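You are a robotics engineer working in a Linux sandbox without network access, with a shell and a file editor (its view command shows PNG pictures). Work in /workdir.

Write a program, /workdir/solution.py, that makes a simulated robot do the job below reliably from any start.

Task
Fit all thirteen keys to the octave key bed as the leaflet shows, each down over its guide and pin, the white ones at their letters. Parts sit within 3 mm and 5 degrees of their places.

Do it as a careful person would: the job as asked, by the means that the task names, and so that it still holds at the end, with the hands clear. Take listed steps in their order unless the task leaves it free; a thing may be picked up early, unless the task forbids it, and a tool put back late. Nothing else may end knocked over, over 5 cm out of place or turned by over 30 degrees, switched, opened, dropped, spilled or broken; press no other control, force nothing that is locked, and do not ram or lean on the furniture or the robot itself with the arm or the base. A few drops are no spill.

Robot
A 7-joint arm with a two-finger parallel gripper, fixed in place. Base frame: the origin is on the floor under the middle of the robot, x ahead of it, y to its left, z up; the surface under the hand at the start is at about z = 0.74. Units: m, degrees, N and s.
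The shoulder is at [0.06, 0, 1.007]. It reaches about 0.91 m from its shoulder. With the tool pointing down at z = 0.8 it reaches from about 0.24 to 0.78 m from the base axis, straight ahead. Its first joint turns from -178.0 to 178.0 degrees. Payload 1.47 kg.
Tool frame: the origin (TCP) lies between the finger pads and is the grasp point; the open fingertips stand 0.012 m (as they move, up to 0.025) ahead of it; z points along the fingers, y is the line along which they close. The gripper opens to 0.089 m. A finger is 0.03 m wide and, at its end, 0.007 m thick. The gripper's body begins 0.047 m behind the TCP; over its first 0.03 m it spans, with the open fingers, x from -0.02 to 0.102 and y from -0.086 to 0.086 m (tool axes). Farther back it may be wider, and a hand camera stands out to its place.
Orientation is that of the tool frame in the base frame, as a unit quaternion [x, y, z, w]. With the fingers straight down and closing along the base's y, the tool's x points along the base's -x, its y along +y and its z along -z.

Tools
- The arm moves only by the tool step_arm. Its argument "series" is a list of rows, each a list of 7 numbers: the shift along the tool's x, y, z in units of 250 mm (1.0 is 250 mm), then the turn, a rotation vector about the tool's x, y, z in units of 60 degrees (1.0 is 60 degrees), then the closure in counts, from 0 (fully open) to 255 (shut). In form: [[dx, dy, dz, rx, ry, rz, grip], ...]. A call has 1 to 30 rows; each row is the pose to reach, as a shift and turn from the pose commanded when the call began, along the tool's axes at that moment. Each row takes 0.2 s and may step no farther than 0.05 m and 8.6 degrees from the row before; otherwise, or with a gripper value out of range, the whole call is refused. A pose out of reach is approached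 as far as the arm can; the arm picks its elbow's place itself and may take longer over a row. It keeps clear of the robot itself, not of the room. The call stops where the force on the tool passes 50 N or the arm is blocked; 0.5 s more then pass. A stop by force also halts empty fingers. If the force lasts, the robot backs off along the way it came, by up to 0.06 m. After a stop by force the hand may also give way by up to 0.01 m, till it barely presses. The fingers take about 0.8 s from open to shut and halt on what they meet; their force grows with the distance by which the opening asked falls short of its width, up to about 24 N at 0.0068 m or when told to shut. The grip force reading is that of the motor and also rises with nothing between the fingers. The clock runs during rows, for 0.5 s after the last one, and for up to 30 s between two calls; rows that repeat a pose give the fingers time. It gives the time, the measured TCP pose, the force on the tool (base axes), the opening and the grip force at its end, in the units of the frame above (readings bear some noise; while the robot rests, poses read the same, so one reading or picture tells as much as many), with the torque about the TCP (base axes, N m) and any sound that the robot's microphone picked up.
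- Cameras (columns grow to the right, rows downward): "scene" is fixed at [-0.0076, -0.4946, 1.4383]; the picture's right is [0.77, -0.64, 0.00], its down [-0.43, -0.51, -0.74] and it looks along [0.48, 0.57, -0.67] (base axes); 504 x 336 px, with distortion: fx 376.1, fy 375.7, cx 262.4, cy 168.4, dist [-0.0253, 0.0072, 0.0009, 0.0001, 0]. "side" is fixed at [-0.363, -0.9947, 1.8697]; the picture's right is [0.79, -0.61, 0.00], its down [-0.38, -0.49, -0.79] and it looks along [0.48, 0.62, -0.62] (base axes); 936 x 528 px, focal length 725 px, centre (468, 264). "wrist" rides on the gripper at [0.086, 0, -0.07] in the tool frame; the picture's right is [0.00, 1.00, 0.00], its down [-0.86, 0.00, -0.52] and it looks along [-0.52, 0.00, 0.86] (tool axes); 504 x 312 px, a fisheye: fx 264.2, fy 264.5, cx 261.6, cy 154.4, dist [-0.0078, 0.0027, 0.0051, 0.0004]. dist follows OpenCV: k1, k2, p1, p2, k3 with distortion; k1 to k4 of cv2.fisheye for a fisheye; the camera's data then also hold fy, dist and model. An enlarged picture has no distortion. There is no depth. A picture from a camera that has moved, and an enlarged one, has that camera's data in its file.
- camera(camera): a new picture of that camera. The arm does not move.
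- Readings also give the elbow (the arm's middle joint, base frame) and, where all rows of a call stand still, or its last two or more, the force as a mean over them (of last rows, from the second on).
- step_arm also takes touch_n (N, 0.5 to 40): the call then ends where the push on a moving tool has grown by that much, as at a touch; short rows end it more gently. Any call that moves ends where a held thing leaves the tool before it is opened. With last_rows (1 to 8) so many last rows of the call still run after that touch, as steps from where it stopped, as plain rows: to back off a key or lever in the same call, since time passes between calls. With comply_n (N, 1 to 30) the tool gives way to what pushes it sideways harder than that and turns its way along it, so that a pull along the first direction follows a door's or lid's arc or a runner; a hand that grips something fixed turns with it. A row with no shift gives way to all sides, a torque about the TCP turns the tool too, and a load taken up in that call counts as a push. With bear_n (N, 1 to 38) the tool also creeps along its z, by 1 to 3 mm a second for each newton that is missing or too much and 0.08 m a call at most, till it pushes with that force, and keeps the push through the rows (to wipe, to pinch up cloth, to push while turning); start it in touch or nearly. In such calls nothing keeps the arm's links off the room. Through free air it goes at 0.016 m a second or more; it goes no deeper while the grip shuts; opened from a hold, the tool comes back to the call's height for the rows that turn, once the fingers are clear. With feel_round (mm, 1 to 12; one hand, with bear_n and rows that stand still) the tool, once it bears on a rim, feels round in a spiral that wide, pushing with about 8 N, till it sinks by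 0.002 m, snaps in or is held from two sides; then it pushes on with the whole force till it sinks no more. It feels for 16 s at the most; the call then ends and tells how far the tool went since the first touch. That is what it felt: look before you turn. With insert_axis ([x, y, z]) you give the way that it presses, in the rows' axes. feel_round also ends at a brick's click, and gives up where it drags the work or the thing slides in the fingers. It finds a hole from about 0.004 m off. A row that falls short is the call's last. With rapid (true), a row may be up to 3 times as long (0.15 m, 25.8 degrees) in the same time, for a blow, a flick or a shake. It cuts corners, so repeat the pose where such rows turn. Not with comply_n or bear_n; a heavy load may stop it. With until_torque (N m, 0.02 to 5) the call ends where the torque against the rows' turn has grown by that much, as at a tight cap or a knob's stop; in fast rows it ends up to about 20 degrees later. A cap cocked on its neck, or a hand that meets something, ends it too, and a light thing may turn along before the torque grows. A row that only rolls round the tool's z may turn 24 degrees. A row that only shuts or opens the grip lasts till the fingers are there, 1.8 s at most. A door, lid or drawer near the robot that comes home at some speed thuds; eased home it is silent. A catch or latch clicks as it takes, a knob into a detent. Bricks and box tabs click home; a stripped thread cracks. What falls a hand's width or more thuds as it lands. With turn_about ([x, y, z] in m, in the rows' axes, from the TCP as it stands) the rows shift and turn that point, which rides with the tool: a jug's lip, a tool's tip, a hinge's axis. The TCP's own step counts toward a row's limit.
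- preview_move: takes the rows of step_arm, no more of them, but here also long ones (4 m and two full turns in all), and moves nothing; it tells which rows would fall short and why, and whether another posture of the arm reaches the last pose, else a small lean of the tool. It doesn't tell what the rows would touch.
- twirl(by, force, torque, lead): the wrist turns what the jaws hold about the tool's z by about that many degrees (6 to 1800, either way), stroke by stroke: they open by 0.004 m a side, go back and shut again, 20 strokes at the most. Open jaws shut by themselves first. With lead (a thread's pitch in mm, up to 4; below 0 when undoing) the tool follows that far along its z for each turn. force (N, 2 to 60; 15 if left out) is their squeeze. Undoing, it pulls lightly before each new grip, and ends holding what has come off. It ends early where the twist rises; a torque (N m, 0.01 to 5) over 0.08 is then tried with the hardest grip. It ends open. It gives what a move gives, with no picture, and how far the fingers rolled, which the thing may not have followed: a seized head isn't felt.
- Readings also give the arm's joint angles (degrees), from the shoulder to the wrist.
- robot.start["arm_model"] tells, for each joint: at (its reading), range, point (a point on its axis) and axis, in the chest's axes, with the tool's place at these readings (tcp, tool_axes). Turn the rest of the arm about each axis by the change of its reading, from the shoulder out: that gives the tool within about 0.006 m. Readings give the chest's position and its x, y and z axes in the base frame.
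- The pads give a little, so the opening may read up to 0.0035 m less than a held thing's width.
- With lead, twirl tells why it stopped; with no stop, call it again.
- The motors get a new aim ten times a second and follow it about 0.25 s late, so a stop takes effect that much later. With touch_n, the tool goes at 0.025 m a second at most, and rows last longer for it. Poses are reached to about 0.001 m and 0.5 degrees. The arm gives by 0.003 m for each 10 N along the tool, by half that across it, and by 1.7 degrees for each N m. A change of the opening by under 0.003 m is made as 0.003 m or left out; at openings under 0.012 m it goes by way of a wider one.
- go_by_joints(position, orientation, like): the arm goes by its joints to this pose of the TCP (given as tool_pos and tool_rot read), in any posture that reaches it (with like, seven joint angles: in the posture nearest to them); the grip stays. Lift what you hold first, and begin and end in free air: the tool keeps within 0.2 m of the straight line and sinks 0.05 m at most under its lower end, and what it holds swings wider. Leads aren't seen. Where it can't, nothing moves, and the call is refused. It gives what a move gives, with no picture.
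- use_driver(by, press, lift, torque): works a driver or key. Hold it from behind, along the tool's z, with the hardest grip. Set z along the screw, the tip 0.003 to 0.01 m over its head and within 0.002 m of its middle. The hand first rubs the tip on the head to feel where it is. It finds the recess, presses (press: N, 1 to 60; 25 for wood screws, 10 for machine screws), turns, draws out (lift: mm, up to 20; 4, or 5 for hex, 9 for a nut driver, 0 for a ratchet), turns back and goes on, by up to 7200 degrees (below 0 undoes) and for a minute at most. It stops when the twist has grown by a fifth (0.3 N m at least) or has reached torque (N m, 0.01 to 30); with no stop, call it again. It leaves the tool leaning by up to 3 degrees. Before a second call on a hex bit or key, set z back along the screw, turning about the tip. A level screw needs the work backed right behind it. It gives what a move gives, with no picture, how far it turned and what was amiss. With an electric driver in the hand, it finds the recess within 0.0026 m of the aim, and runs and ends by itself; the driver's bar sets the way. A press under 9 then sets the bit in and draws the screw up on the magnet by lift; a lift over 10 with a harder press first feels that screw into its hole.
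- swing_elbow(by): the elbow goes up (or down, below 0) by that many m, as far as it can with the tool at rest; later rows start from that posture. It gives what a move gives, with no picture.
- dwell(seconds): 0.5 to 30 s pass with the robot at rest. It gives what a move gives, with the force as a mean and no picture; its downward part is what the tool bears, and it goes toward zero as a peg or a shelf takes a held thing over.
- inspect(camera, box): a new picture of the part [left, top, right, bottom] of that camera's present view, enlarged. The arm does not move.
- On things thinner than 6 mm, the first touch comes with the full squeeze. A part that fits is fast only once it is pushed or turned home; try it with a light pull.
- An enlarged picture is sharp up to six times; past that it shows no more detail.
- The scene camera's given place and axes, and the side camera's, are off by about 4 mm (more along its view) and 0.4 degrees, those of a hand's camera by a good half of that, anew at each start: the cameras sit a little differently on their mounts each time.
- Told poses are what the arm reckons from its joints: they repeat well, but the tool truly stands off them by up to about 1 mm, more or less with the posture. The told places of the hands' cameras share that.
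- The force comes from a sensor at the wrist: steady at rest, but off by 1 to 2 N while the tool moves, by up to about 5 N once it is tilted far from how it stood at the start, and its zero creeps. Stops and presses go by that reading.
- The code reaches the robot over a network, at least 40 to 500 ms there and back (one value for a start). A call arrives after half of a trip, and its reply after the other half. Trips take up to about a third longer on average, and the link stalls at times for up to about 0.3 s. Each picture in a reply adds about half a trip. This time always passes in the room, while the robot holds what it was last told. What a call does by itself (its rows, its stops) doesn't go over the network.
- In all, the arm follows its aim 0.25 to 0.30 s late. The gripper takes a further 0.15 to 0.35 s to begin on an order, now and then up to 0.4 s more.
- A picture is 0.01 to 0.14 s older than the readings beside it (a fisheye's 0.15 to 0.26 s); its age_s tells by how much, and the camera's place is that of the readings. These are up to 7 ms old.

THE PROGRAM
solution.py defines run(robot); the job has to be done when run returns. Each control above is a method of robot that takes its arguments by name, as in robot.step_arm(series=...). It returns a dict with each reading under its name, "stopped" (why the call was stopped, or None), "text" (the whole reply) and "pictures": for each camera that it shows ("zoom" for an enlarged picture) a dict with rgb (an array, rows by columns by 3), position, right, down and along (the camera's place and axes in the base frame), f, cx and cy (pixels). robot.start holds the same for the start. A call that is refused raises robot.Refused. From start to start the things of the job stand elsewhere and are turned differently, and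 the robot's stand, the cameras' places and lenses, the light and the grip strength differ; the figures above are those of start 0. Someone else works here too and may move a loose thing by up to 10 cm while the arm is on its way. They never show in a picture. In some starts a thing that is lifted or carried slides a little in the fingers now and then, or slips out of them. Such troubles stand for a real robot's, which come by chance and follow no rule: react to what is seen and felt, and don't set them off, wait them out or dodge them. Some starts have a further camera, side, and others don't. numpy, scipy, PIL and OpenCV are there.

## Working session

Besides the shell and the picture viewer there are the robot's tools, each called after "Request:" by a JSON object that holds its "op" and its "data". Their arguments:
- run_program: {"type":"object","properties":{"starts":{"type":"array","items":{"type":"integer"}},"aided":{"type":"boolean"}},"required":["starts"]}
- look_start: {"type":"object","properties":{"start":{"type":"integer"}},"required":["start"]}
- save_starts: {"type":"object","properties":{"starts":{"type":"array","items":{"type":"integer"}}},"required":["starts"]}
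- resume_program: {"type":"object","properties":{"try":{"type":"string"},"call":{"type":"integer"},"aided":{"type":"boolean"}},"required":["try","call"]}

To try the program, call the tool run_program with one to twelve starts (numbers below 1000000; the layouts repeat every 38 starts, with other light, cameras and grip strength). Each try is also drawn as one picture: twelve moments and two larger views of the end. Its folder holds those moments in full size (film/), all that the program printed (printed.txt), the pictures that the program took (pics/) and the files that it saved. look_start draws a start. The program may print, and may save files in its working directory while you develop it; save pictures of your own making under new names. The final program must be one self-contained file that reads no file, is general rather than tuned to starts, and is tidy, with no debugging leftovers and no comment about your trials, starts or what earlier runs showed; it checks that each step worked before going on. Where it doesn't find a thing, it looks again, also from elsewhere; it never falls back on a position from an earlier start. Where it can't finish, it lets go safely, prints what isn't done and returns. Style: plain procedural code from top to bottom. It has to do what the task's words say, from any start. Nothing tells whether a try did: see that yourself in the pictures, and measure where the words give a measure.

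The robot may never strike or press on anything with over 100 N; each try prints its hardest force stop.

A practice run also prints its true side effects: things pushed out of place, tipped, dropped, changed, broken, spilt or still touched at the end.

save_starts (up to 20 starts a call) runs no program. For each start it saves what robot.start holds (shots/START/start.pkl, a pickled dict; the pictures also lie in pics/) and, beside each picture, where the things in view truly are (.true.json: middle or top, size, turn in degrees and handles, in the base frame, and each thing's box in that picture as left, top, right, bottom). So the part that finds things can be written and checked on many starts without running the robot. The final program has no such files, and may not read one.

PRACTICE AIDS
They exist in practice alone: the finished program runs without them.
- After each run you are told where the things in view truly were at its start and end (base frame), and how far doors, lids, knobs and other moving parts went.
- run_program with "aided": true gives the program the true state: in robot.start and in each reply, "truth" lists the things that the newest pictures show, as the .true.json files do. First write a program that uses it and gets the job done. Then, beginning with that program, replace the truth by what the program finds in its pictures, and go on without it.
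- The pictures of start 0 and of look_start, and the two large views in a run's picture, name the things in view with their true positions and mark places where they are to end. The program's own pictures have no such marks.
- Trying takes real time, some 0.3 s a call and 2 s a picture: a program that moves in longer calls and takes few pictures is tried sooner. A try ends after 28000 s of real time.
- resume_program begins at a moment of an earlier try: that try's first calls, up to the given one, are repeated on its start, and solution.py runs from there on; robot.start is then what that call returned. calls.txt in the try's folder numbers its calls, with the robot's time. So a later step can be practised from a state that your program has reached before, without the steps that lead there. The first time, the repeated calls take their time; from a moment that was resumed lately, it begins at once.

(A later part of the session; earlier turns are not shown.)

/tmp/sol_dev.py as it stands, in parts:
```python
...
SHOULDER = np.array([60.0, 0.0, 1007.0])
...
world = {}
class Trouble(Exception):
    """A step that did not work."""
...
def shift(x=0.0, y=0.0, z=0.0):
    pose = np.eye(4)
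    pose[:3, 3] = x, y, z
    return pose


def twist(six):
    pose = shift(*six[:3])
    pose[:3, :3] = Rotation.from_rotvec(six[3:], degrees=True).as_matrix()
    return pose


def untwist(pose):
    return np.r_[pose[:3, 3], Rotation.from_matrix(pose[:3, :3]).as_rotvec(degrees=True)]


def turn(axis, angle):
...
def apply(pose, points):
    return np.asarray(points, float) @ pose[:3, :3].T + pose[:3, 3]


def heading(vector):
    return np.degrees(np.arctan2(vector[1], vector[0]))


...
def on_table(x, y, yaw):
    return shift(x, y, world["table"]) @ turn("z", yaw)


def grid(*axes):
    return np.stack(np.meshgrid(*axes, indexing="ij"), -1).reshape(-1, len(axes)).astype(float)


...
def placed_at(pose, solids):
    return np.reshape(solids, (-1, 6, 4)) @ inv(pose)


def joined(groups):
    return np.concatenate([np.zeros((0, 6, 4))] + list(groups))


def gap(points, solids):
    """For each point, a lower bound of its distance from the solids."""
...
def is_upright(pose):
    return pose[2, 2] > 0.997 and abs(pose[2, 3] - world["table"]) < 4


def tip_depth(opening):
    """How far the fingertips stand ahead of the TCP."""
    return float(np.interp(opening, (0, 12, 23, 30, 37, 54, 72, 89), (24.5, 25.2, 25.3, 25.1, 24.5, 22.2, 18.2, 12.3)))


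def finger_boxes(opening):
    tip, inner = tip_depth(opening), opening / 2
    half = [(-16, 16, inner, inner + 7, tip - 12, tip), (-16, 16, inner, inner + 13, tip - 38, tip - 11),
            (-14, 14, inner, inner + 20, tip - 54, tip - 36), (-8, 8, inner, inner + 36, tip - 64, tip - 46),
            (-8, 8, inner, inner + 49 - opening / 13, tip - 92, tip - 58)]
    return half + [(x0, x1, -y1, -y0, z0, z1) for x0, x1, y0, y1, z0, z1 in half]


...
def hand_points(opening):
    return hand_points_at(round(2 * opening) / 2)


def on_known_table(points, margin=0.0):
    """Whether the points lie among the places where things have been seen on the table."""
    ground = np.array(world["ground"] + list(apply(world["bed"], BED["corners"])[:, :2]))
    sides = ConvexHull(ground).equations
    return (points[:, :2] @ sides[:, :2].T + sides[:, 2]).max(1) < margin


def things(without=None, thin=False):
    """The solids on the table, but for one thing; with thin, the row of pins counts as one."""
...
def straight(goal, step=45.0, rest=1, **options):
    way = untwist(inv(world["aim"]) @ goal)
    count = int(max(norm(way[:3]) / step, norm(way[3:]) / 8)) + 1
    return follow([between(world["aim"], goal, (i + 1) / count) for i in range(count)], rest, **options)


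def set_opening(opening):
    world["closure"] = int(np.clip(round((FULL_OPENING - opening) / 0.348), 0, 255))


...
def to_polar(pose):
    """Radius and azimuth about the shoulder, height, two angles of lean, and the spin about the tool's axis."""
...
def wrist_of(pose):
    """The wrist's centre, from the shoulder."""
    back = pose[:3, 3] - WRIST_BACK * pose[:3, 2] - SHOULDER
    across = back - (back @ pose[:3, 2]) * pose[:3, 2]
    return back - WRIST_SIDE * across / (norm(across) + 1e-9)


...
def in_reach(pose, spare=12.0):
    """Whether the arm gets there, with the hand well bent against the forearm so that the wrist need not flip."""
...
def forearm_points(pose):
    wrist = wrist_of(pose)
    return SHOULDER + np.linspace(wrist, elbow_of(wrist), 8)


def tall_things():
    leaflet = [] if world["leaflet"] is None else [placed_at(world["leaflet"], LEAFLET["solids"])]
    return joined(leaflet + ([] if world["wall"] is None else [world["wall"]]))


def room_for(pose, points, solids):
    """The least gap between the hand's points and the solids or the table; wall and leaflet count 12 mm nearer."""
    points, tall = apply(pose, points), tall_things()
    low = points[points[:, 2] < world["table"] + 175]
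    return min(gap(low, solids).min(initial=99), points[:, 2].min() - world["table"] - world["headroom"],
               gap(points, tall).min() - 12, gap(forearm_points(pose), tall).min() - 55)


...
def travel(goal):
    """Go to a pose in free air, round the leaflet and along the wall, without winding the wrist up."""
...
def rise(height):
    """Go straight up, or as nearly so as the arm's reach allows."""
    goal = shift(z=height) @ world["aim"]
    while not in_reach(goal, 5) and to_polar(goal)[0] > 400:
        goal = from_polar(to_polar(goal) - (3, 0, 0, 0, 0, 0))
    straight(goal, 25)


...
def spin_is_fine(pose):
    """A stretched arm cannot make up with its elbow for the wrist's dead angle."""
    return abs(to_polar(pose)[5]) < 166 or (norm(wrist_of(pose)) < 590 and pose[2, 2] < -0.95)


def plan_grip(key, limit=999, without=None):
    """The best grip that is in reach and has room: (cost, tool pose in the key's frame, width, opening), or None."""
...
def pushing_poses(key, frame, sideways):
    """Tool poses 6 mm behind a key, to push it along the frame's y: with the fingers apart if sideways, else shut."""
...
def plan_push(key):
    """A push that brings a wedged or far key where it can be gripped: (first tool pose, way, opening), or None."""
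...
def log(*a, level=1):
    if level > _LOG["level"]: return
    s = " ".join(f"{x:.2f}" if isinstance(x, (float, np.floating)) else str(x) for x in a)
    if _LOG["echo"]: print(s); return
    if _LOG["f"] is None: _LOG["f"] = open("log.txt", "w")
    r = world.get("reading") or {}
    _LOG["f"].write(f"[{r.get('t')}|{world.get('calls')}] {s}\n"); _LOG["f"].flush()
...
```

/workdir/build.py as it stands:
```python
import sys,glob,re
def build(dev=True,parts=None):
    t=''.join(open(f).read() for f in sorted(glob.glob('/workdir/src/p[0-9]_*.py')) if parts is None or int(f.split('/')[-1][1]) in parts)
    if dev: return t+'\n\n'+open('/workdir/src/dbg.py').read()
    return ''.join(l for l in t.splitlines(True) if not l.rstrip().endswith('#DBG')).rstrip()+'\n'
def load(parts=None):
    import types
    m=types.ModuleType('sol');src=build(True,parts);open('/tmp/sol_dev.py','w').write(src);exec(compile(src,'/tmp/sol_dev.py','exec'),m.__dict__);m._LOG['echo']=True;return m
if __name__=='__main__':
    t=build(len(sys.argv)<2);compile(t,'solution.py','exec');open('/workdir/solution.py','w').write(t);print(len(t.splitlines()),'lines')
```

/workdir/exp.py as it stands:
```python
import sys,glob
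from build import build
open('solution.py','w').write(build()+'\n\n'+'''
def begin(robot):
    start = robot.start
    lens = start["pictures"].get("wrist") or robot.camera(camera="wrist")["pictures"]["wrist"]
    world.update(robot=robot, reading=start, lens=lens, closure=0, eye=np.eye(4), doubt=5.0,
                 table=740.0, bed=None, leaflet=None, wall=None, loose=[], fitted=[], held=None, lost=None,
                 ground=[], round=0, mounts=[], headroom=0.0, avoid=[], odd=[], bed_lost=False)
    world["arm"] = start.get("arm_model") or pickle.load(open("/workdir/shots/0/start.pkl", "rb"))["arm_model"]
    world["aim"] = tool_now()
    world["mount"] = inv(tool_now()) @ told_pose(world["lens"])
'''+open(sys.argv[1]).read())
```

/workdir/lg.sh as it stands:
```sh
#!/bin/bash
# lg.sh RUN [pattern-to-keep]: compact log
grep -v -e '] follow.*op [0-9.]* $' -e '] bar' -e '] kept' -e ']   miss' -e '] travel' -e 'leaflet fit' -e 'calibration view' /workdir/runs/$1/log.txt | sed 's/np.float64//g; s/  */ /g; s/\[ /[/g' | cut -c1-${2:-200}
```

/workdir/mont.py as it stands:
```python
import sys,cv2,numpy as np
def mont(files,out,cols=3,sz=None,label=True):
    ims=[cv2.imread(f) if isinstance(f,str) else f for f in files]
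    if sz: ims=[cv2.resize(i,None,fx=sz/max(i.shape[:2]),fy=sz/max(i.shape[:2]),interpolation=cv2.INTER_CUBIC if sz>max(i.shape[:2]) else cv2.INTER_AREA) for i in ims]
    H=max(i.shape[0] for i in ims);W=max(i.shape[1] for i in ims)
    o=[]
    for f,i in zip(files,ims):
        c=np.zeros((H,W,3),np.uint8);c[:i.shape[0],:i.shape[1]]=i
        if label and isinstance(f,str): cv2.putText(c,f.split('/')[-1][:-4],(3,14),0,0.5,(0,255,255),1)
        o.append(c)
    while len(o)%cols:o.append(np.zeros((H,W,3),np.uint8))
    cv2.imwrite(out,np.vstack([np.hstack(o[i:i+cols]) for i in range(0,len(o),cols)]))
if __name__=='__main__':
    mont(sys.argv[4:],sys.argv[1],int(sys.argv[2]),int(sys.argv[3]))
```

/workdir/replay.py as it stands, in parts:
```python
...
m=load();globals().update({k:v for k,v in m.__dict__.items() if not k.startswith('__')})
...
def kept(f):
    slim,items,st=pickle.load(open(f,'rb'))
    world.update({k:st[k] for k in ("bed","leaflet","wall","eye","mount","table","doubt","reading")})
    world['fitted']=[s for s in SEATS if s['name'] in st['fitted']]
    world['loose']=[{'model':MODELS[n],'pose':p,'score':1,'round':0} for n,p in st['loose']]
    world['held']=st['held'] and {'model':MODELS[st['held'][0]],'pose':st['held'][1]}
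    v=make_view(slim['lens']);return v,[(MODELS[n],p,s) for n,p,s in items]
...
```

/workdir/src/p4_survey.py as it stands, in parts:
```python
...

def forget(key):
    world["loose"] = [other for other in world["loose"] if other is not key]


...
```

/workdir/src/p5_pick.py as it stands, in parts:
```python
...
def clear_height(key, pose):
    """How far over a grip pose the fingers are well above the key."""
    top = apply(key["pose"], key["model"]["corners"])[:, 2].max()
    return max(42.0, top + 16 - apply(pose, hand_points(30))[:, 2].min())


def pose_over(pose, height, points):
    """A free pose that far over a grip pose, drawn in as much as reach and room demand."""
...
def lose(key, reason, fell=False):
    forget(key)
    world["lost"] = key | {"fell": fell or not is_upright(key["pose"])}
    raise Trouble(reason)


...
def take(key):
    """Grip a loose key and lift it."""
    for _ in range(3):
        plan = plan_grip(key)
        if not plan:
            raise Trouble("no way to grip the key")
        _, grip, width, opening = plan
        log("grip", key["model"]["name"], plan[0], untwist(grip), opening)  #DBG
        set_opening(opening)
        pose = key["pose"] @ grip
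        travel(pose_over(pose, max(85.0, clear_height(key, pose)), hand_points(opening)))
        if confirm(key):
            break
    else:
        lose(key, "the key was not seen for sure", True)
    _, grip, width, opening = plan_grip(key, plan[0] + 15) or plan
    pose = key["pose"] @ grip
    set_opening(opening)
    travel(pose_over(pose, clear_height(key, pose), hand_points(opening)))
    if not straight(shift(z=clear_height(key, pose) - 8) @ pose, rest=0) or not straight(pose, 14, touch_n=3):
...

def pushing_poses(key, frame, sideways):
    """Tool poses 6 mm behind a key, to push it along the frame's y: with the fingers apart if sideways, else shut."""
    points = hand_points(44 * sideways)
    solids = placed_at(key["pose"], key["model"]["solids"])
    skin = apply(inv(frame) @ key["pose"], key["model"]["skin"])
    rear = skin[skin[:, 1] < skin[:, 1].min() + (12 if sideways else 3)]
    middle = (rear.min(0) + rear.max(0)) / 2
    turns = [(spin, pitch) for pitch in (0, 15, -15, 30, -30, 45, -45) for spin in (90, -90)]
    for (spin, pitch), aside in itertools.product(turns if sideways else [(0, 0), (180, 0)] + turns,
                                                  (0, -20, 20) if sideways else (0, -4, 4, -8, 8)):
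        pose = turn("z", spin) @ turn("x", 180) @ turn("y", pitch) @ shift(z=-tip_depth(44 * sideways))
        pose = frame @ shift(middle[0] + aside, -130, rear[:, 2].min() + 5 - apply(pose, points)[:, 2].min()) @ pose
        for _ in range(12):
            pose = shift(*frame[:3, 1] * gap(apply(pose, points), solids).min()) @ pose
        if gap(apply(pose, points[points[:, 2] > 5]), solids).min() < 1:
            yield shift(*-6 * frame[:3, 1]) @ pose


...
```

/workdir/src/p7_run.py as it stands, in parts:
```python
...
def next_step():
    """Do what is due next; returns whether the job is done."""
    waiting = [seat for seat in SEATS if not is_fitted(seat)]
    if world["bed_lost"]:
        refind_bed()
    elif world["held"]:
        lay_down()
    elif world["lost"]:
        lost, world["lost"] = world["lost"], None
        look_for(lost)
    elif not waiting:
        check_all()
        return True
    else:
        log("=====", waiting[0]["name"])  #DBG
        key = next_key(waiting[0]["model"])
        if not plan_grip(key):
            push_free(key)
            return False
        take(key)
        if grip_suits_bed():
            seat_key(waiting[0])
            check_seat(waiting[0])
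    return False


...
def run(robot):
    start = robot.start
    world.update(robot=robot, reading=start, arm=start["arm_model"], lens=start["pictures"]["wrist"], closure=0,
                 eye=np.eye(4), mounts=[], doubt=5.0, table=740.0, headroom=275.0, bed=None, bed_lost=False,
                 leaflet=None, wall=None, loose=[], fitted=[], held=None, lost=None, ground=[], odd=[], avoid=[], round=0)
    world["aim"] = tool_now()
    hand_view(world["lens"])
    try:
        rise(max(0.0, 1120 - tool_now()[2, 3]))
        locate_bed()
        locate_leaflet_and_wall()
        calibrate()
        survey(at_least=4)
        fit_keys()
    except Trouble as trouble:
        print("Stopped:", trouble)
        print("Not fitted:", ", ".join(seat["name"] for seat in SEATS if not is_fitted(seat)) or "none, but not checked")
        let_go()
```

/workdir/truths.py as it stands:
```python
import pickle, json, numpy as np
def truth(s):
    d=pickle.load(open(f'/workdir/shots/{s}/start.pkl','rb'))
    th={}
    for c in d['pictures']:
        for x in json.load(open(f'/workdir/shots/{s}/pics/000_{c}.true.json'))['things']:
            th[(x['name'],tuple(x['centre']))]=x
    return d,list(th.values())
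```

```bash
cd /workdir && cat > /tmp/p.py <<'E'
from replay import *
from truths import truth
import time
_LOG=m._LOG;_LOG['level']=0
d,th=truth(9)
print([ (x['name'],x['centre'],x.get('turn')) for x in th][:20]); print(th[0])
f=sorted(glob.glob('runs/021_start9/dbg/*_keys.pkl'))
print(f)
E
python3 - < /tmp/p.py | cut -c1-2500; ./lg.sh 021_start9 | awk -F'[|\\]]' '$2>=400 && $2<=452' | cut -c1-190
```

```text
[('octave key bed', [0.377, 0.47, 0.762], None), ('low c note key', [0.38, 0.247, 0.75], None), ('d note key', [0.16, 0.519, 0.75], None), ('e note key', [0.532, 0.41, 0.75], None), ('f note key', [0.542, 0.211, 0.75], None), ('g note key', [0.295, 0.654, 0.75], None), ('a note key', [0.648, 0.374, 0.75], None), ('b note key', [0.105, 0.607, 0.75], None), ('high c note key', [0.214, 0.802, 0.75], None), ('sharp key', [0.268, 0.749, 0.755], None), ('sharp key', [0.165, 0.592, 0.755], None), ('sharp key', [0.571, 0.38, 0.755], None), ('sharp key', [0.672, 0.288, 0.755], None), ('sharp key', [0.417, 0.196, 0.755], None)]
{'name': 'octave key bed', 'centre': [0.377, 0.47, 0.762], 'size': [0.219, 0.223, 0.045], 'yaw': 134.0, 'tilt': 0, 'foot_top_z': [0.74, 0.785], 'box': [387, 237, 515, 344]}
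['runs/021_start9/dbg/011_keys.pkl', 'runs/021_start9/dbg/012_keys.pkl', 'runs/021_start9/dbg/013_keys.pkl', 'runs/021_start9/dbg/014_keys.pkl', 'runs/021_start9/dbg/015_keys.pkl', 'runs/021_start9/dbg/061_keys.pkl', 'runs/021_start9/dbg/088_keys.pkl', 'runs/021_start9/dbg/090_keys.pkl', 'runs/021_start9/dbg/092_keys.pkl', 'runs/021_start9/dbg/094_keys.pkl', 'runs/021_start9/dbg/096_keys.pkl', 'runs/021_start9/dbg/098_keys.pkl', 'runs/021_start9/dbg/100_keys.pkl', 'runs/021_start9/dbg/109_keys.pkl', 'runs/021_start9/dbg/110_keys.pkl', 'runs/021_start9/dbg/111_keys.pkl']
[671.4|400] in hand B 0.99 74 [0.04 -0.02 -0.01 -0. -0.04 0.03] free 1.00 [0.01 -0.26 -0.37 -0.2 0.01 -0.01]
[671.4|400] hole 0.50
[671.4|400] bed from here 0.87 31 [-0.29 0.73 0.08 0. -0. -0.08] aim [0.2 -0.02 -0.36 0.14 -0.02 -0.25]
[671.4|400] before letting go [-0.07 -0.66 29.18 0.26 -0.67 29.23]
[674.7|403] seated B [0.92, 0.99] 87 [0. -0.37 -0.22 -0.82 -0.25 -0.01]
[674.7|403] ===== high C
[674.7|403] grip high C 60.93 [11.88 -44.12 38.6 -117.56 -112.54 38.75] 39.60
[683.7|406] confirm high C [array([0.99, 0.5 ])] [0.39 -1.13 -0.55 0.01 0.03 -0.08]
[690.8|410] gripped 0.00 22.60 22.10 [0.23 -3.34 -4.28 0.44 0.43 -0. ]
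[694.7|412] TROUBLE the fingers did not close on the key
[699.8|415] keys [('high C', 0.97, 213, 813, -77)]
[699.8|415] ===== high C
[699.8|415] grip high C 72.93 [11.88 -11.88 38.6 -105.38 -110.08 17.43] 39.60
[704.6|417] confirm high C [array([0., 1.])] [0.19 -0.53 -0.11 -0.04 0.03 0.04]
[704.6|417] TROUBLE the key is not where it was
[708.4|420] keys [('high C', 0.99, 213, 814, -77)]
[708.4|420] ===== high C
[708.4|420] grip high C 73.93 [11.88 -11.88 38.6 -105.38 -110.08 17.43] 36.60
[712.4|422] confirm high C [array([0., 1.])] [0.74 -0.29 -0.21 -0.04 0.01 0.02]
[712.4|422] TROUBLE the key is not where it was
[716.2|425] keys [('high C', 1.0, 213, 814, -77)]
[716.2|425] ===== high C
[716.2|425] grip high C 72.93 [11.88 -11.88 38.6 -105.38 -110.08 17.43] 39.60
[720.1|427] confirm high C [array([0., 1.])] [0.55 -0.64 -0.27 -0.03 0.01 0.06]
[720.1|427] TROUBLE the key is not where it was
[724.0|430] keys [('high C', 1.0, 213, 814, -77)]
[724.0|430] ===== high C
[724.0|430] grip high C 72.93 [11.88 -11.88 38.6 -105.38 -110.08 17.43] 39.60
[727.9|432] confirm high C [array([0., 1.])] [0.99 -0.3 -0.15 -0.04 0.01 0.09]
[727.9|432] TROUBLE the key is not where it was
[731.7|435] keys [('high C', 1.0, 213, 814, -77)]
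[731.7|435] ===== high C
[731.7|435] grip high C 72.93 [11.88 -11.88 38.6 -105.38 -110.08 17.43] 39.60
[735.6|437] confirm high C [array([0., 1.])] [0.86 -0.75 -0.39 -0.02 0.01 0.07]
[735.6|437] TROUBLE the key is not where it was
[739.4|440] keys [('high C', 1.0, 213, 814, -77)]
[739.4|440] ===== high C
[739.4|440] grip high C 72.93 [11.88 -11.88 38.6 -105.38 -110.08 17.43] 39.60
[743.4|442] confirm high C [array([1., 1.])] [0.58 -0.54 -0.03 -0.04 0.01 0.06]
[750.7|446] gripped 0.00 22.60 21.70 [0.98 -3.25 -3.08 0.33 -0.06 0.14]
[754.6|448] TROUBLE the fingers did not close on the key
[758.3|451] keys [('high C', 0.99, 210, 830, -79), ('high C', 0.99, 210, 830, -79)]
[758.3|451] ===== high C
[758.3|451] TROUBLE no way to grip the key
```

```bash
cd /workdir && cat > /tmp/p.py <<'E'
from replay import *
import time
_LOG=m._LOG;_LOG['level']=0
for f in ['runs/021_start9/dbg/087_confirm.pkl','runs/021_start9/dbg/100_keys.pkl','runs/021_start9/dbg/101_fallen.pkl']:
    kept(f);world['headroom']=0;world['ground']=pickle.load(open(f,'rb'))[2]['ground']
    print(f,[(k['model']['name'],untwist(k['pose'])) for k in world['loose']])
    for key in world['loose']:
        t=time.time();g=plan_grip(key);print('grip',g and (g[0],untwist(g[1])),time.time()-t)
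        t=time.time();p=plan_push(key);print('push',p and (untwist(p[0]),to_polar(p[0]),p[1],p[2]),time.time()-t)
E
python3 - < /tmp/p.py; python3 mont.py /tmp/a.png 2 700 runs/021_start9/dbg/087_confirm.jpg runs/021_start9/dbg/100_keys.jpg
```

```text
runs/021_start9/dbg/087_confirm.pkl [('high C', array([213.85, 803.45, 738.95,   0.02,   0.02, -71.46]))]
grip None 0.6376867294311523
push None 0.2562081813812256
runs/021_start9/dbg/100_keys.pkl []
runs/021_start9/dbg/101_fallen.pkl []
```

View /tmp/a.png

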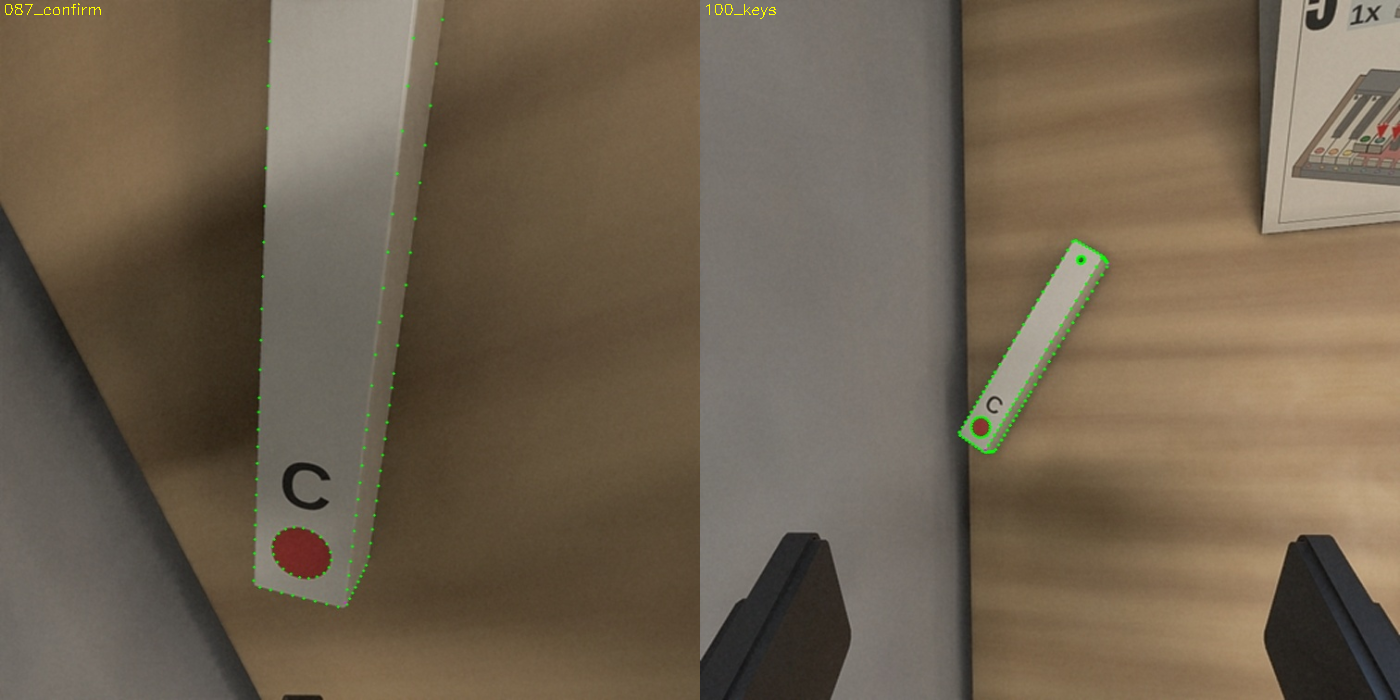

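```bash
cd /workdir && cat > /tmp/p.py <<'E'
from replay import *
import time
_LOG=m._LOG;_LOG['level']=0
f='runs/021_start9/dbg/087_confirm.pkl'
kept(f);world['headroom']=0;world['ground']=pickle.load(open(f,'rb'))[2]['ground']
key=world['loose'][0]
print(world['wall'][0,2], untwist(world['leaflet']), np.round(world['ground']))
model, solids = key["model"], things(key, thin=True)
level = on_table(*apply(key["pose"], model["corners"].mean(0))[:2], heading(key["pose"][:, 1]) - 90)
skin, limit = apply(key["pose"], model["skin"]), 25
for side, length in itertools.product((0, 180, 90, 270), range(30, 171, 20)):
    frame, sideways = level @ turn("z", side), side % 180 > 0
    way, points = length * frame[:3, 1], hand_points(44 * sideways)
    swept = np.vstack([skin + share * way for share in np.linspace(0.2, 1, 5)])
    g=plan_grip(key | {"pose": shift(*way - 12 * frame[:3, 1]) @ key["pose"]}, 99, key)
    print(side,length,round(gap(swept, joined([solids, tall_things()])).min()),on_known_table(skin + way, 70).all(),g and g[0])
    if g and length==110:
        for start in pushing_poses(key, frame, sideways):
            poses = [shift(*share * way) @ start for share in np.linspace(0, 1, 7)]
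            poses += [shift(z=height) @ pose for pose in (poses[0], poses[-1]) for height in (20, 50)]
            print('    ',to_polar(start),all(in_reach(p) for p in poses),all(spin_is_fine(p) for p in poses),min(room_for(p,points,solids) for p in poses))
E
python3 - < /tmp/p.py
```

```text
[  0.71  -0.71   0.   487.7 ] [511.04 623.11 739.26  -0.18   0.14 -45.12] [[380. 248.]
 [543. 212.]
 [533. 411.]
 [648. 375.]
 [214. 803.]
 [295. 655.]
 [214. 803.]
 [160. 520.]
 [105. 608.]
 [380. 248.]
 [601. 416.]
 [648. 375.]]
0 30 30 False None
0 50 31 False None
0 70 33 False None
0 90 35 False None
0 110 35 False None
0 130 26 False None
0 150 18 False None
0 170 9 False None
180 30 14 False None
180 50 5 False None
180 70 -4 False None
180 90 -13 False None
180 110 -22 False None
180 130 -31 False None
180 150 -40 False None
180 170 -49 False None
90 30 0 False None
90 50 -18 False None
90 70 -36 False None
90 90 -54 False None
90 110 -72 False None
90 130 -90 False None
90 150 -107 False None
90 170 -125 False None
270 30 32 True 39.13333333333334
270 50 36 True 26.8
270 70 39 True 19.4
270 90 39 True 11.333333333333334
270 110 40 True 0.0
     [ 847.22   80.27  767.5     0.      0.   -151.72] False True -31.378671889026577
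     [ 856.88   79.09  767.5     0.      0.   -150.55] False True -22.47736502618011
     [ 837.93   81.47  767.5     0.      0.   -152.93] False True -40.27997875187293
     [847.22  80.27 767.5   -0.    -0.    28.28] False True -77.49950669268526
     [856.88  79.09 767.5   -0.    -0.    29.45] False True -68.59819982983879
     [837.93  81.47 767.5   -0.    -0.    27.07] False True -86.40081355553161
     [ 852.11   80.44  770.83   -7.07   13.23 -151.9 ] False True -93.39160588084451
     [ 861.71   79.27  770.83   -7.33   13.08 -150.73] False True -84.49029901799815
     [ 842.88   81.64  770.83   -6.79   13.38 -153.1 ] False True -102.29291274369086
     [844.1   80.15 770.83   7.13 -13.2   28.39] False True -56.13891460512991
     [853.8   78.97 770.83   7.4  -13.05  29.57] False True -47.23760774228356
     [834.78  81.36 770.83   6.85 -13.34  27.18] False True -65.04022146797627
     [ 844.1    80.15  770.83    7.13  -13.2  -151.61] False True -7.43287912826878
     [ 853.8    78.97  770.83    7.4   -13.05 -150.43] False True 1.4684277345776877
     [ 834.78   81.36  770.83    6.85  -13.34 -152.82] False True -16.334185991115078
     [852.11  80.44 770.83  -7.07  13.23  28.1 ] False True -102.28746104649156
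     [861.71  79.27 770.83  -7.33  13.08  29.27] False True -93.3861541836452
     [842.88  81.64 770.83  -6.79  13.38  26.9 ] False True -111.18876790933791
     [ 852.22   80.45  772.34  -14.13   26.46 -151.9 ] False True -152.7334521552325
     [ 861.82   79.27  772.34  -14.67   26.17 -150.73] False True -143.83214529238637
     [ 842.98   81.64  772.34  -13.57   26.75 -153.1 ] False True -161.63475901807908
     [841.79  80.07 772.34  14.3  -26.37  28.48] False True -30.115524830395373
     [851.5   78.88 772.34  14.84 -26.07  29.66] False True -21.21421796754902
     [832.44  81.28 772.34  13.74 -26.67  27.27] False True -39.01683169324167
     [ 841.79   80.07  772.34   14.3   -26.37 -151.52] False True -1.7587905643433146
     [ 851.5    78.88  772.34   14.84  -26.07 -150.34] False True 4.734971024510173
     [ 832.44   81.28  772.34   13.74  -26.67 -152.73] False True -10.660097427189726
     [852.22  80.45 772.34 -14.13  26.46  28.1 ] False True -152.7334521552326
     [861.82  79.27 772.34 -14.67  26.17  29.27] False True -143.83214529238626
     [842.98  81.64 772.34 -13.57  26.75  26.9 ] False True -161.63475901807908
     [ 849.22   80.34  771.91  -21.27   39.66 -151.8 ] False True -198.06285802177615
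     [ 858.85   79.16  771.91  -22.08   39.21 -150.62] False True -189.16155115892968
     [ 839.95   81.54  771.91  -20.43   40.09 -153.  ] False True -206.9641648846224
     [846.37  80.23 776.47 -21.34  39.62  28.31] False True -195.16761546804116
     [856.03  79.06 776.47 -22.15  39.17  29.49] False True -186.2663086051947
     [837.07  81.44 776.47 -20.5   40.06  27.1 ] False True -204.0689223308874
270 130 39 True 0.0
270 150 40 True 0.0
270 170 41 True 0.0
```

```bash
cd /workdir && python3 - <<'E'
p='src/p5_pick.py';t=open(p).read()
old=t[t.index('def pushing_poses('):]
new='''def pushing_poses(key, frame):
    """Poses of the shut fingers 6 mm behind a key, to push it along the frame's y; the least leaning ones first."""
    points, solids = hand_points(0), placed_at(key["pose"], key["model"]["solids"])
    skin = apply(inv(frame) @ key["pose"], key["model"]["skin"])
    rear = skin[skin[:, 1] < skin[:, 1].min() + 14]
    middle = (rear[:, 0].min() + rear[:, 0].max()) / 2
    outward = turn("z", heading(frame[:3, 3] - SHOULDER) - heading(frame[:, 0]))
    choices = grid((0, 12, 24, 34, 44), (0, -15, 15, -30, 30), (0, 180, 90, -90), (0, -4, 4, -8, 8))
    for lean, sway, spin, aside in sorted(choices, key=lambda choice: norm(choice * (1, 1.2, 0, 4))):
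        pose = (outward @ twist((0, 0, 0, sway, -lean, 0)) @ inv(outward) @ turn("z", spin) @ turn("x", 180)
                @ shift(z=-tip_depth(0)))
        pose = frame @ shift(middle + aside, -130, rear[:, 2].min() + 5 - apply(pose, points)[:, 2].min()) @ pose
        for _ in range(8):
            pose = shift(*frame[:3, 1] * gap(apply(pose, points), solids).min()) @ pose
        if gap(apply(pose, points[points[:, 2] > 5]), solids).min() < 1:
            yield shift(*-6 * frame[:3, 1]) @ pose


def plan_push(key):
    """A push that brings a wedged or far key where it can be gripped: (first tool pose, way), or None."""
    model, solids, points = key["model"], things(key, thin=True), hand_points(0)
    level = on_table(*apply(key["pose"], model["corners"].mean(0))[:2], heading(key["pose"][:, 1]) - 90)
    skin = apply(key["pose"], model["skin"])
    for limit, side in itertools.product((25, 60) if is_upright(key["pose"]) else (150,), (0, 180, 90, 270)):
        frame = level @ turn("z", side)
        for way in np.arange(30, 171, 20)[:, None] * frame[:3, 1]:
            swept = np.vstack([skin + share * way for share in np.linspace(0.2, 1, 5)])
            if (gap(swept, joined([solids, tall_things()])).min() > -1.2 and on_known_table(skin + way, 70).all()
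                    and plan_grip(key | {"pose": shift(*way - 12 * frame[:3, 1]) @ key["pose"]}, limit, key)):
                break
        else:
            continue
        for start in pushing_poses(key, frame):
            poses = [shift(*share * way) @ start for share in np.linspace(0, 1, 7)]
            poses += [shift(z=height) @ pose for pose in (poses[0], poses[-1]) for height in (20, 50)]
            if all(in_reach(pose, 6) and spin_is_fine(pose) and room_for(pose, points, solids) > 1 for pose in poses):
                return start, way
    return None


def push_free(key, start, way):
    """Push a key that cannot be gripped where it lies to a better place."""
    log("NOTE push", to_polar(start), way)  #DBG
    world["missed"] = False
    set_opening(0)
    travel(pose_over(start, clear_height(key, start), hand_points(0)))
    if straight(shift(z=clear_height(key, start) - 8) @ start, rest=0) and straight(start, 14, touch_n=3):
        straight(shift(*way) @ start, 14, touch_n=6)
        straight(shift(*-4 * way / norm(way)) @ world["aim"])
    rise(70)
    forget(key)
    world["lost"] = key | {"pose": shift(*way) @ key["pose"], "fell": not is_upright(key["pose"])}


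'''
t=t.replace(old,new)
t=t.replace('''        if not plan:
            raise Trouble("no way to grip the key")
        _, grip''','''        if not plan:
            lose(key, "no way to grip the key", True)
        _, grip''')
t=t.replace('''    set_opening(opening)
    travel(pose_over(pose, clear_height(key, pose), hand_points(opening)))
    if not straight(''','''    set_opening(opening)
    travel(pose_over(pose, clear_height(key, pose), hand_points(opening)))
    world["missed"] = True
    if not straight(''')
t=t.replace('''    forget(key)
    in_hand = inv(''','''    forget(key)
    world["missed"] = False
    in_hand = inv(''')
open(p,'w').write(t)
p='src/p7_run.py';t=open(p).read()
t=t.replace('''        if not plan_grip(key):
            push_free(key)
            return False
''','''        push = None if plan_grip(key, 30 if world["missed"] else 999) else plan_push(key)
        if push:
            push_free(key, *push)
            return False
''')
t=t.replace('''leaflet=None, wall=None, loose=[], fitted=[], held=None, lost=None, ground=[], odd=[], avoid=[], round=0)''','''leaflet=None, wall=None, loose=[], fitted=[], held=None, lost=None, missed=False,
                 ground=[], odd=[], avoid=[], round=0)''')
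open(p,'w').write(t)
t=open('exp.py').read().replace('bed_lost=False)','bed_lost=False, missed=False)');open('exp.py','w').write(t)
E
cat > /tmp/p.py <<'E'
from replay import *
import time
_LOG=m._LOG;_LOG['level']=0
f='runs/021_start9/dbg/087_confirm.pkl'
kept(f);world['headroom']=0;world['ground']=pickle.load(open(f,'rb'))[2]['ground']
key=world['loose'][0]
for pose in (key['pose'],on_table(213,814,-77),on_table(210,830,-79)):
    key['pose']=pose
    t=time.time();p=plan_push(key);print('push',p and (to_polar(p[0]),p[1]),time.time()-t)
E
python3 - < /tmp/p.py; tail -c 300 src/p4_survey.py | cat -A | tail -4
```

```text
push None 0.6147441864013672
push None 0.7730777263641357
push None 0.7718486785888672
    for spot in sorted(odd + [world["bed"][:3, 3]], key=lambda spot: norm(spot - place)):$
        if keys_missing() and len(seen) < 6 and min(norm(spot - other) for other in seen) > 60:$
            look_round(lost, spot)$
            seen.append(spot)$
```

```bash
cd /workdir && python3 - <<'E'
t=open('build.py').read()
t=t.replace("t=''.join(open(f).read() for f in","t='\\n\\n'.join(open(f).read().rstrip()+'\\n' for f in")
open('build.py','w').write(t)
E
cat > /tmp/p.py <<'E'
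from replay import *
import time
_LOG=m._LOG;_LOG['level']=0
f='runs/021_start9/dbg/087_confirm.pkl'
kept(f);world['headroom']=0;world['ground']=pickle.load(open(f,'rb'))[2]['ground']
key=world['loose'][0]
model, solids,points = key["model"], things(key, thin=True),hand_points(0)
level = on_table(*apply(key["pose"], model["corners"].mean(0))[:2], heading(key["pose"][:, 1]) - 90)
frame=level@turn('z',270);way=70*frame[:3,1]
R=[]
for start in pushing_poses(key, frame):
    poses = [shift(*share * way) @ start for share in np.linspace(0, 1, 7)]
    poses += [shift(z=height) @ pose for pose in (poses[0], poses[-1]) for height in (20, 50)]
    R.append((to_polar(start),round(norm(wrist_of(start))),[int(in_reach(p,6)) for p in poses],all(spin_is_fine(p) for p in poses),round(min(room_for(p,points,solids) for p in poses))))
print(len(R))
for r in sorted(R,key=lambda r:r[1])[:200:5]: print(*r)
E
python3 - < /tmp/p.py
```

```text
310
[835.12  80.96 773.97  -1.07 -33.98  27.58] 638 [1, 1, 1, 1, 1, 1, 1, 1, 1, 1, 1] True -50
[833.49  80.99 773.74 -16.08 -33.5  117.55] 641 [1, 1, 1, 1, 1, 1, 1, 1, 1, 1, 1] True -32
[835.35  80.75 773.74 -15.94 -33.57 -62.21] 643 [0, 1, 1, 1, 1, 1, 1, 1, 1, 1, 1] True -24
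[837.22  80.51 773.74 -15.79 -33.64 118.03] 645 [0, 1, 1, 1, 1, 1, 1, 1, 1, 1, 1] True -29
[839.11  80.27 773.74 -15.65 -33.7  -61.72] 646 [0, 1, 1, 1, 1, 1, 1, 0, 1, 1, 1] True -20
[829.67  81.52 776.83 -31.38 -32.73 117.02] 650 [0, 1, 1, 1, 1, 1, 1, 0, 0, 1, 1] True -55
[834.26  81.07 773.55 -31.11 -32.98 -62.53] 654 [0, 1, 1, 1, 1, 1, 1, 0, 0, 1, 1] True -52
[834.38  81.69 769.61 -31.47 -32.64  26.85] 656 [0, 0, 1, 1, 1, 1, 1, 0, 0, 1, 1] True -97
[834.73  80.81 772.    -0.69 -23.99 117.73] 666 [0, 0, 0, 1, 1, 1, 1, 0, 0, 1, 1] True -22
[837.14  80.89 773.39  -0.73 -23.99  27.65] 669 [0, 0, 0, 1, 1, 1, 1, 0, 0, 1, 1] True -60
[833.44  81.17 773.76 -15.83 -23.46 117.37] 670 [0, 0, 0, 1, 1, 1, 1, 0, 0, 1, 1] True -38
[840.38  80.08 772.    -0.39 -24.   -61.54] 672 [0, 0, 0, 1, 1, 1, 1, 0, 0, 1, 1] True -13
[837.15  80.69 773.76 -15.63 -23.59 117.86] 673 [0, 0, 0, 1, 1, 1, 1, 0, 0, 1, 1] True -34
[842.78  80.17 773.39  -0.42 -24.    28.37] 674 [0, 0, 0, 0, 1, 1, 1, 0, 0, 1, 1] True -55
[839.02  80.44 773.76 -15.53 -23.66 118.1 ] 675 [0, 0, 0, 0, 1, 1, 1, 0, 0, 1, 1] True -32
[839.85  80.78 772.06 -15.67 -23.57  27.76] 676 [0, 0, 0, 0, 1, 1, 1, 0, 0, 1, 1] True -78
[840.91  80.2  773.76 -15.43 -23.72 118.34] 676 [0, 0, 0, 0, 1, 1, 1, 0, 0, 1, 1] True -30
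[844.02  79.8  773.24  14.73 -24.17  28.74] 678 [0, 0, 0, 0, 1, 1, 1, 0, 0, 1, 1] True -30
[832.66  81.52 773.65 -30.96 -22.75 117.02] 682 [0, 0, 0, 0, 1, 1, 1, 0, 0, 1, 1] True -80
[836.32  81.03 773.65 -30.77 -23.01 -62.49] 684 [0, 0, 0, 0, 1, 1, 1, 0, 0, 1, 1] True -76
[ 837.55   81.38  769.03  -30.91  -22.82 -152.84] 687 [0, 0, 0, 0, 1, 1, 1, 0, 0, 1, 1] True -81
[839.35  81.14 769.03 -30.81 -22.95  27.4 ] 688 [0, 0, 0, 0, 0, 1, 1, 0, 0, 1, 1] True -102
[837.91  80.74 770.81  -0.33 -12.   117.8 ] 712 [0, 0, 0, 0, 0, 0, 0, 0, 0, 0, 0] True -29
[840.51  80.83 771.52  -0.35 -11.99  27.71] 715 [0, 0, 0, 0, 0, 0, 0, 0, 0, 0, 0] True -72
[836.54  81.11 772.65 -15.4  -11.48 117.43] 716 [0, 0, 0, 0, 0, 0, 0, 0, 0, 0, 0] True -55
[841.1   80.12 771.18  14.8  -12.25 -61.58] 717 [0, 0, 0, 0, 0, 0, 0, 0, 0, 0, 0] True -8
[838.39  80.87 772.65 -15.35 -11.55 117.67] 718 [0, 0, 0, 0, 0, 0, 0, 0, 0, 0, 0] True -54
[840.26  80.63 772.65 -15.3  -11.61 -62.08] 719 [0, 0, 0, 0, 0, 0, 0, 0, 0, 0, 0] True -52
[ 841.11   80.96  770.2   -15.37  -11.52 -152.42] 720 [0, 0, 0, 0, 0, 0, 0, 0, 0, 0, 0] True -55
[845.49  79.78 770.81  -0.13 -12.   -61.24] 720 [0, 0, 0, 0, 0, 0, 0, 0, 0, 0, 0] True -18
[ 842.97   80.72  770.2   -15.32  -11.59 -152.18] 722 [0, 0, 0, 0, 0, 0, 0, 0, 0, 0, 0] True -53
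[844.94  79.64 771.18  14.9  -12.13 -61.1 ] 722 [0, 0, 0, 0, 0, 0, 0, 0, 0, 0, 0] True -4
[ 844.84   80.48  770.2   -15.27  -11.65 -151.94] 724 [0, 0, 0, 0, 0, 0, 0, 0, 0, 0, 0] True -51
[846.88  79.4  771.18  14.95 -12.06 -60.86] 724 [0, 0, 0, 0, 0, 0, 0, 0, 0, 0, 0] True -2
[ 849.27   79.49  772.82   14.93  -12.09 -150.95] 726 [0, 0, 0, 0, 0, 0, 0, 0, 0, 0, 0] True 5
[835.91  81.47 773.62 -30.46 -10.78 -62.93] 727 [0, 0, 0, 0, 0, 0, 0, 0, 0, 0, 0] True -113
[839.59  80.99 773.62 -30.37 -11.04 117.55] 729 [0, 0, 0, 0, 0, 0, 0, 0, 0, 0, 0] True -110
[844.74  79.54 772.93  29.92 -12.2  -61.  ] 730 [0, 0, 0, 0, 0, 0, 0, 0, 0, 0, 0] True 4
[841.44  80.75 773.62 -30.32 -11.16 -62.21] 731 [0, 0, 0, 0, 0, 0, 0, 0, 0, 0, 0] True -108
[846.68  79.3  772.93  29.97 -12.07 -60.76] 732 [0, 0, 0, 0, 0, 0, 0, 0, 0, 0, 0] True 1
```

```bash
cd /workdir && cat >> /tmp/p.py <<'E'
print()
for start in pushing_poses(key, frame):
    if norm(wrist_of(start))<650:
        pts=apply(start,points);g=gap(pts,tall_things());i=g.argmin()
        print(to_polar(start),round(norm(wrist_of(start))),round(g.min()),points[i],round(gap(forearm_points(start),tall_things()).min()),round(g[points[:,2]>10].min()))
E
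python3 - < /tmp/p.py | awk 'f;/^$/{f=1}'
```

```text
[838.86  80.48 773.97  -0.78 -33.99  28.06] 642 -35 [110. -17. -64.] 158 19
[840.75  80.24 773.97  -0.64 -33.99  28.3 ] 644 -33 [110. -17. -64.] 159 20
[836.98  80.72 773.97  -0.93 -33.99  27.82] 640 -36 [110. -17. -64.] 157 17
[835.35  80.75 773.74 -15.94 -33.57 117.79] 643 -18 [110.  17. -64.] 123 21
[835.35  80.75 773.74 -15.94 -33.57 -62.21] 643 -12 [-27. -52. -42.] 123 21
[838.07  80.85 772.64 -15.99 -33.54  27.69] 646 -58 [110. -17. -64.] 120 17
[839.16  80.08 773.5   14.45 -34.24  28.46] 645 -7 [110. -17. -64.] 193 20
[837.22  80.51 773.74 -15.79 -33.64 118.03] 645 -17 [110.  17. -64.] 125 23
[833.49  80.99 773.74 -16.08 -33.5  117.55] 641 -20 [110.  17. -64.] 122 19
[837.22  80.51 773.74 -15.79 -33.64 -61.97] 645 -10 [-27. -52. -42.] 125 23
[833.49  80.99 773.74 -16.08 -33.5  -62.45] 641 -14 [-27. -52. -42.] 122 19
[839.94  80.61 772.64 -15.85 -33.61  27.94] 648 -56 [110. -17. -64.] 122 19
[836.22  81.09 772.64 -16.14 -33.48  27.45] 644 -60 [110. -17. -64.] 119 16
[841.08  79.84 773.5   14.59 -34.18  28.7 ] 647 -6 [110. -17. -64.] 195 22
[837.27  80.32 773.5   14.31 -34.3   28.22] 642 -9 [110. -17. -64.] 192 18
[842.65  80.   773.97  -0.5  -34.    28.54] 646 -31 [110. -17. -64.] 161 22
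[835.12  80.96 773.97  -1.07 -33.98  27.58] 638 -38 [110. -17. -64.] 155 15
[839.11  80.27 773.74 -15.65 -33.7  118.28] 646 -15 [110.  17. -64.] 126 25
[831.65  81.24 773.74 -16.22 -33.43 117.3 ] 640 -22 [110.  17. -64.] 120 18
[839.11  80.27 773.74 -15.65 -33.7  -61.72] 646 -8 [-27. -52. -42.] 126 25
[831.65  81.24 773.74 -16.22 -33.43 -62.7 ] 640 -16 [-27. -52. -42.] 120 18
[841.82  80.36 772.64 -15.71 -33.68  28.18] 649 -55 [110. -17. -64.] 123 21
[834.38  81.33 772.64 -16.28 -33.41  27.21] 643 -62 [110. -17. -64.] 118 14
[843.01  79.6  773.5   14.74 -34.11  28.94] 649 -4 [110. -17. -64.] 196 24
[835.38  80.56 773.5   14.16 -34.36  27.98] 640 -11 [110. -17. -64.] 191 17
[829.67  81.52 776.83 -31.38 -32.73 117.02] 650 -43 [  37.   52. -180.] 80 19
```

```bash
cd /workdir && python3 - <<'E'
p='src/p5_pick.py';t=open(p).read()
old=t[t.index('    choices = grid((0, 12, 24'):t.index('        pose = (outward @')]
new='''    choices = grid((0, 12, 24, 34, 44), (0, -15, 15, -30, 30), (0, -4, 4, -8, 8), (0, 45), (0, 180, 90, -90))
    for lean, sway, aside, *spin in sorted(choices, key=lambda choice: norm(choice * (1, 1.2, 4, 0.6, 0))):
'''
t=t.replace(old,new).replace('''@ inv(outward) @ turn("z", spin) @ turn("x", 180)''','''@ inv(outward) @ turn("z", sum(spin)) @ turn("x", 180)''')
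t=t.replace('points[points[:, 2] > 5]), solids).min() < 1','points[points[:, 2] > -20]), solids).min() < 1')
open(p,'w').write(t)
E
cat > /tmp/p.py <<'E'
from replay import *
import time
_LOG=m._LOG;_LOG['level']=0
f='runs/021_start9/dbg/087_confirm.pkl'
kept(f);world['headroom']=0;world['ground']=pickle.load(open(f,'rb'))[2]['ground']
key=world['loose'][0]
for pose in (key['pose'],on_table(213,814,-77),on_table(210,830,-79)):
    key['pose']=pose
    t=time.time();p=plan_push(key);print('push',p and (to_polar(p[0]),p[1]),time.time()-t)
E
python3 - < /tmp/p.py
```

```text
push None 1.1386568546295166
push None 1.1660785675048828
push None 1.3238215446472168
```

```bash
cd /workdir && cat > /tmp/p.py <<'E'
from replay import *
import time
_LOG=m._LOG;_LOG['level']=0
f='runs/021_start9/dbg/087_confirm.pkl'
kept(f);world['headroom']=0;world['ground']=pickle.load(open(f,'rb'))[2]['ground']
key=world['loose'][0]
model, solids,points = key["model"], things(key, thin=True),hand_points(0)
level = on_table(*apply(key["pose"], model["corners"].mean(0))[:2], heading(key["pose"][:, 1]) - 90)
frame=level@turn('z',270);way=70*frame[:3,1]
R=[]
for start in pushing_poses(key, frame):
    if norm(wrist_of(start))<656:
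        pts=apply(start,points);g=gap(pts,tall_things());i=g.argmin()
        R.append((to_polar(start),round(norm(wrist_of(start))),round(norm(wrist_of(shift(z=50)@start))),round(g.min()),points[i],round(room_for(start,points,solids))))
print(len(R))
for r in sorted(R,key=lambda r:-r[-1])[:25]: print(*r)
print(finger_boxes(0))
E
python3 - < /tmp/p.py
```

```text
127
[846.35  80.04 773.62  14.48 -34.23 -16.5 ] 652 648 17 [ 27. -52. -42.] 5
[840.29  80.04 773.33  29.48 -34.46  28.5 ] 655 650 17 [110. -17. -64.] 5
[848.27  79.8  773.62  14.62 -34.17 -16.26] 654 650 19 [ 27. -52. -42.] 5
[838.39  80.28 773.33  29.33 -34.58  28.26] 652 648 16 [110. -17. -64.] 4
[844.45  80.27 773.62  14.34 -34.29 -16.73] 650 646 15 [ 27. -52. -42.] 3
[842.56  80.51 773.62  14.19 -34.35 -16.97] 648 644 13 [ 27. -52. -42.] 1
[ 843.42   80.03  773.97   -0.51  -34.   -151.49] 646 643 11 [-27.  52. -42.] -1
[840.69  80.75 773.62  14.05 -34.4  -17.21] 645 642 11 [ 27. -52. -42.] -1
[ 841.51   80.27  773.97   -0.66  -33.99 -151.73] 644 641 10 [-27.  52. -42.] -2
[ 847.65   80.18  770.43   -0.61  -33.99 -106.64] 651 647 10 [-58. -18. -82.] -2
[ 839.62   80.51  773.97   -0.8   -33.99 -151.97] 643 639 8 [-27.  52. -42.] -4
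[ 845.76   80.42  770.43   -0.75  -33.99 -106.88] 649 645 8 [-58. -18. -82.] -4
[844.55  80.19 773.58  -0.79 -43.99 -16.65] 628 621 8 [ 27. -52. -42.] -4
[842.68  79.73 773.15  14.56 -44.15  28.81] 629 622 7 [110. -17. -64.] -5
[ 837.75   80.75  773.97   -0.94  -33.99 -152.21] 641 637 6 [-27.  52. -42.] -6
[ 843.88   80.66  770.43   -0.89  -33.99 -107.12] 647 643 6 [-58. -18. -82.] -6
[841.08  79.94 772.06  -0.46 -34.   -61.4 ] 644 640 6 [-27. -52. -42.] -6
[842.66  80.43 773.58  -0.98 -43.99 -16.89] 626 619 6 [ 27. -52. -42.] -6
[840.76  79.97 773.15  14.38 -44.21  28.57] 626 620 5 [110. -17. -64.] -7
[839.18  80.18 772.06  -0.61 -33.99 -61.64] 642 639 4 [-27. -52. -42.] -8
[ 842.02   80.9   770.43   -1.03  -33.98 -107.36] 645 642 4 [-58. -18. -82.] -8
[ 835.89   80.99  773.97   -1.09  -33.98 -152.45] 639 635 4 [-27.  52. -42.] -8
[840.78  80.67 773.58  -1.16 -43.98 -17.13] 624 618 4 [ 27. -52. -42.] -8
[838.86  80.21 773.15  14.19 -44.27  28.33] 624 618 3 [110. -17. -64.] -9
[845.45  80.1  773.93  -0.56 -34.   -16.56] 648 645 3 [ 27. -52. -42.] -9
[(-16, 16, 0.0, 7.0, 12.5, 24.5), (-16, 16, 0.0, 13.0, -13.5, 13.5), (-14, 14, 0.0, 20.0, -29.5, -11.5), (-8, 8, 0.0, 36.0, -39.5, -21.5), (-8, 8, 0.0, 49.0, -67.5, -33.5), (-16, 16, -7.0, -0.0, 12.5, 24.5), (-16, 16, -13.0, -0.0, -13.5, 13.5), (-14, 14, -20.0, -0.0, -29.5, -11.5), (-8, 8, -36.0, -0.0, -39.5, -21.5), (-8, 8, -49.0, -0.0, -67.5, -33.5)]
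```

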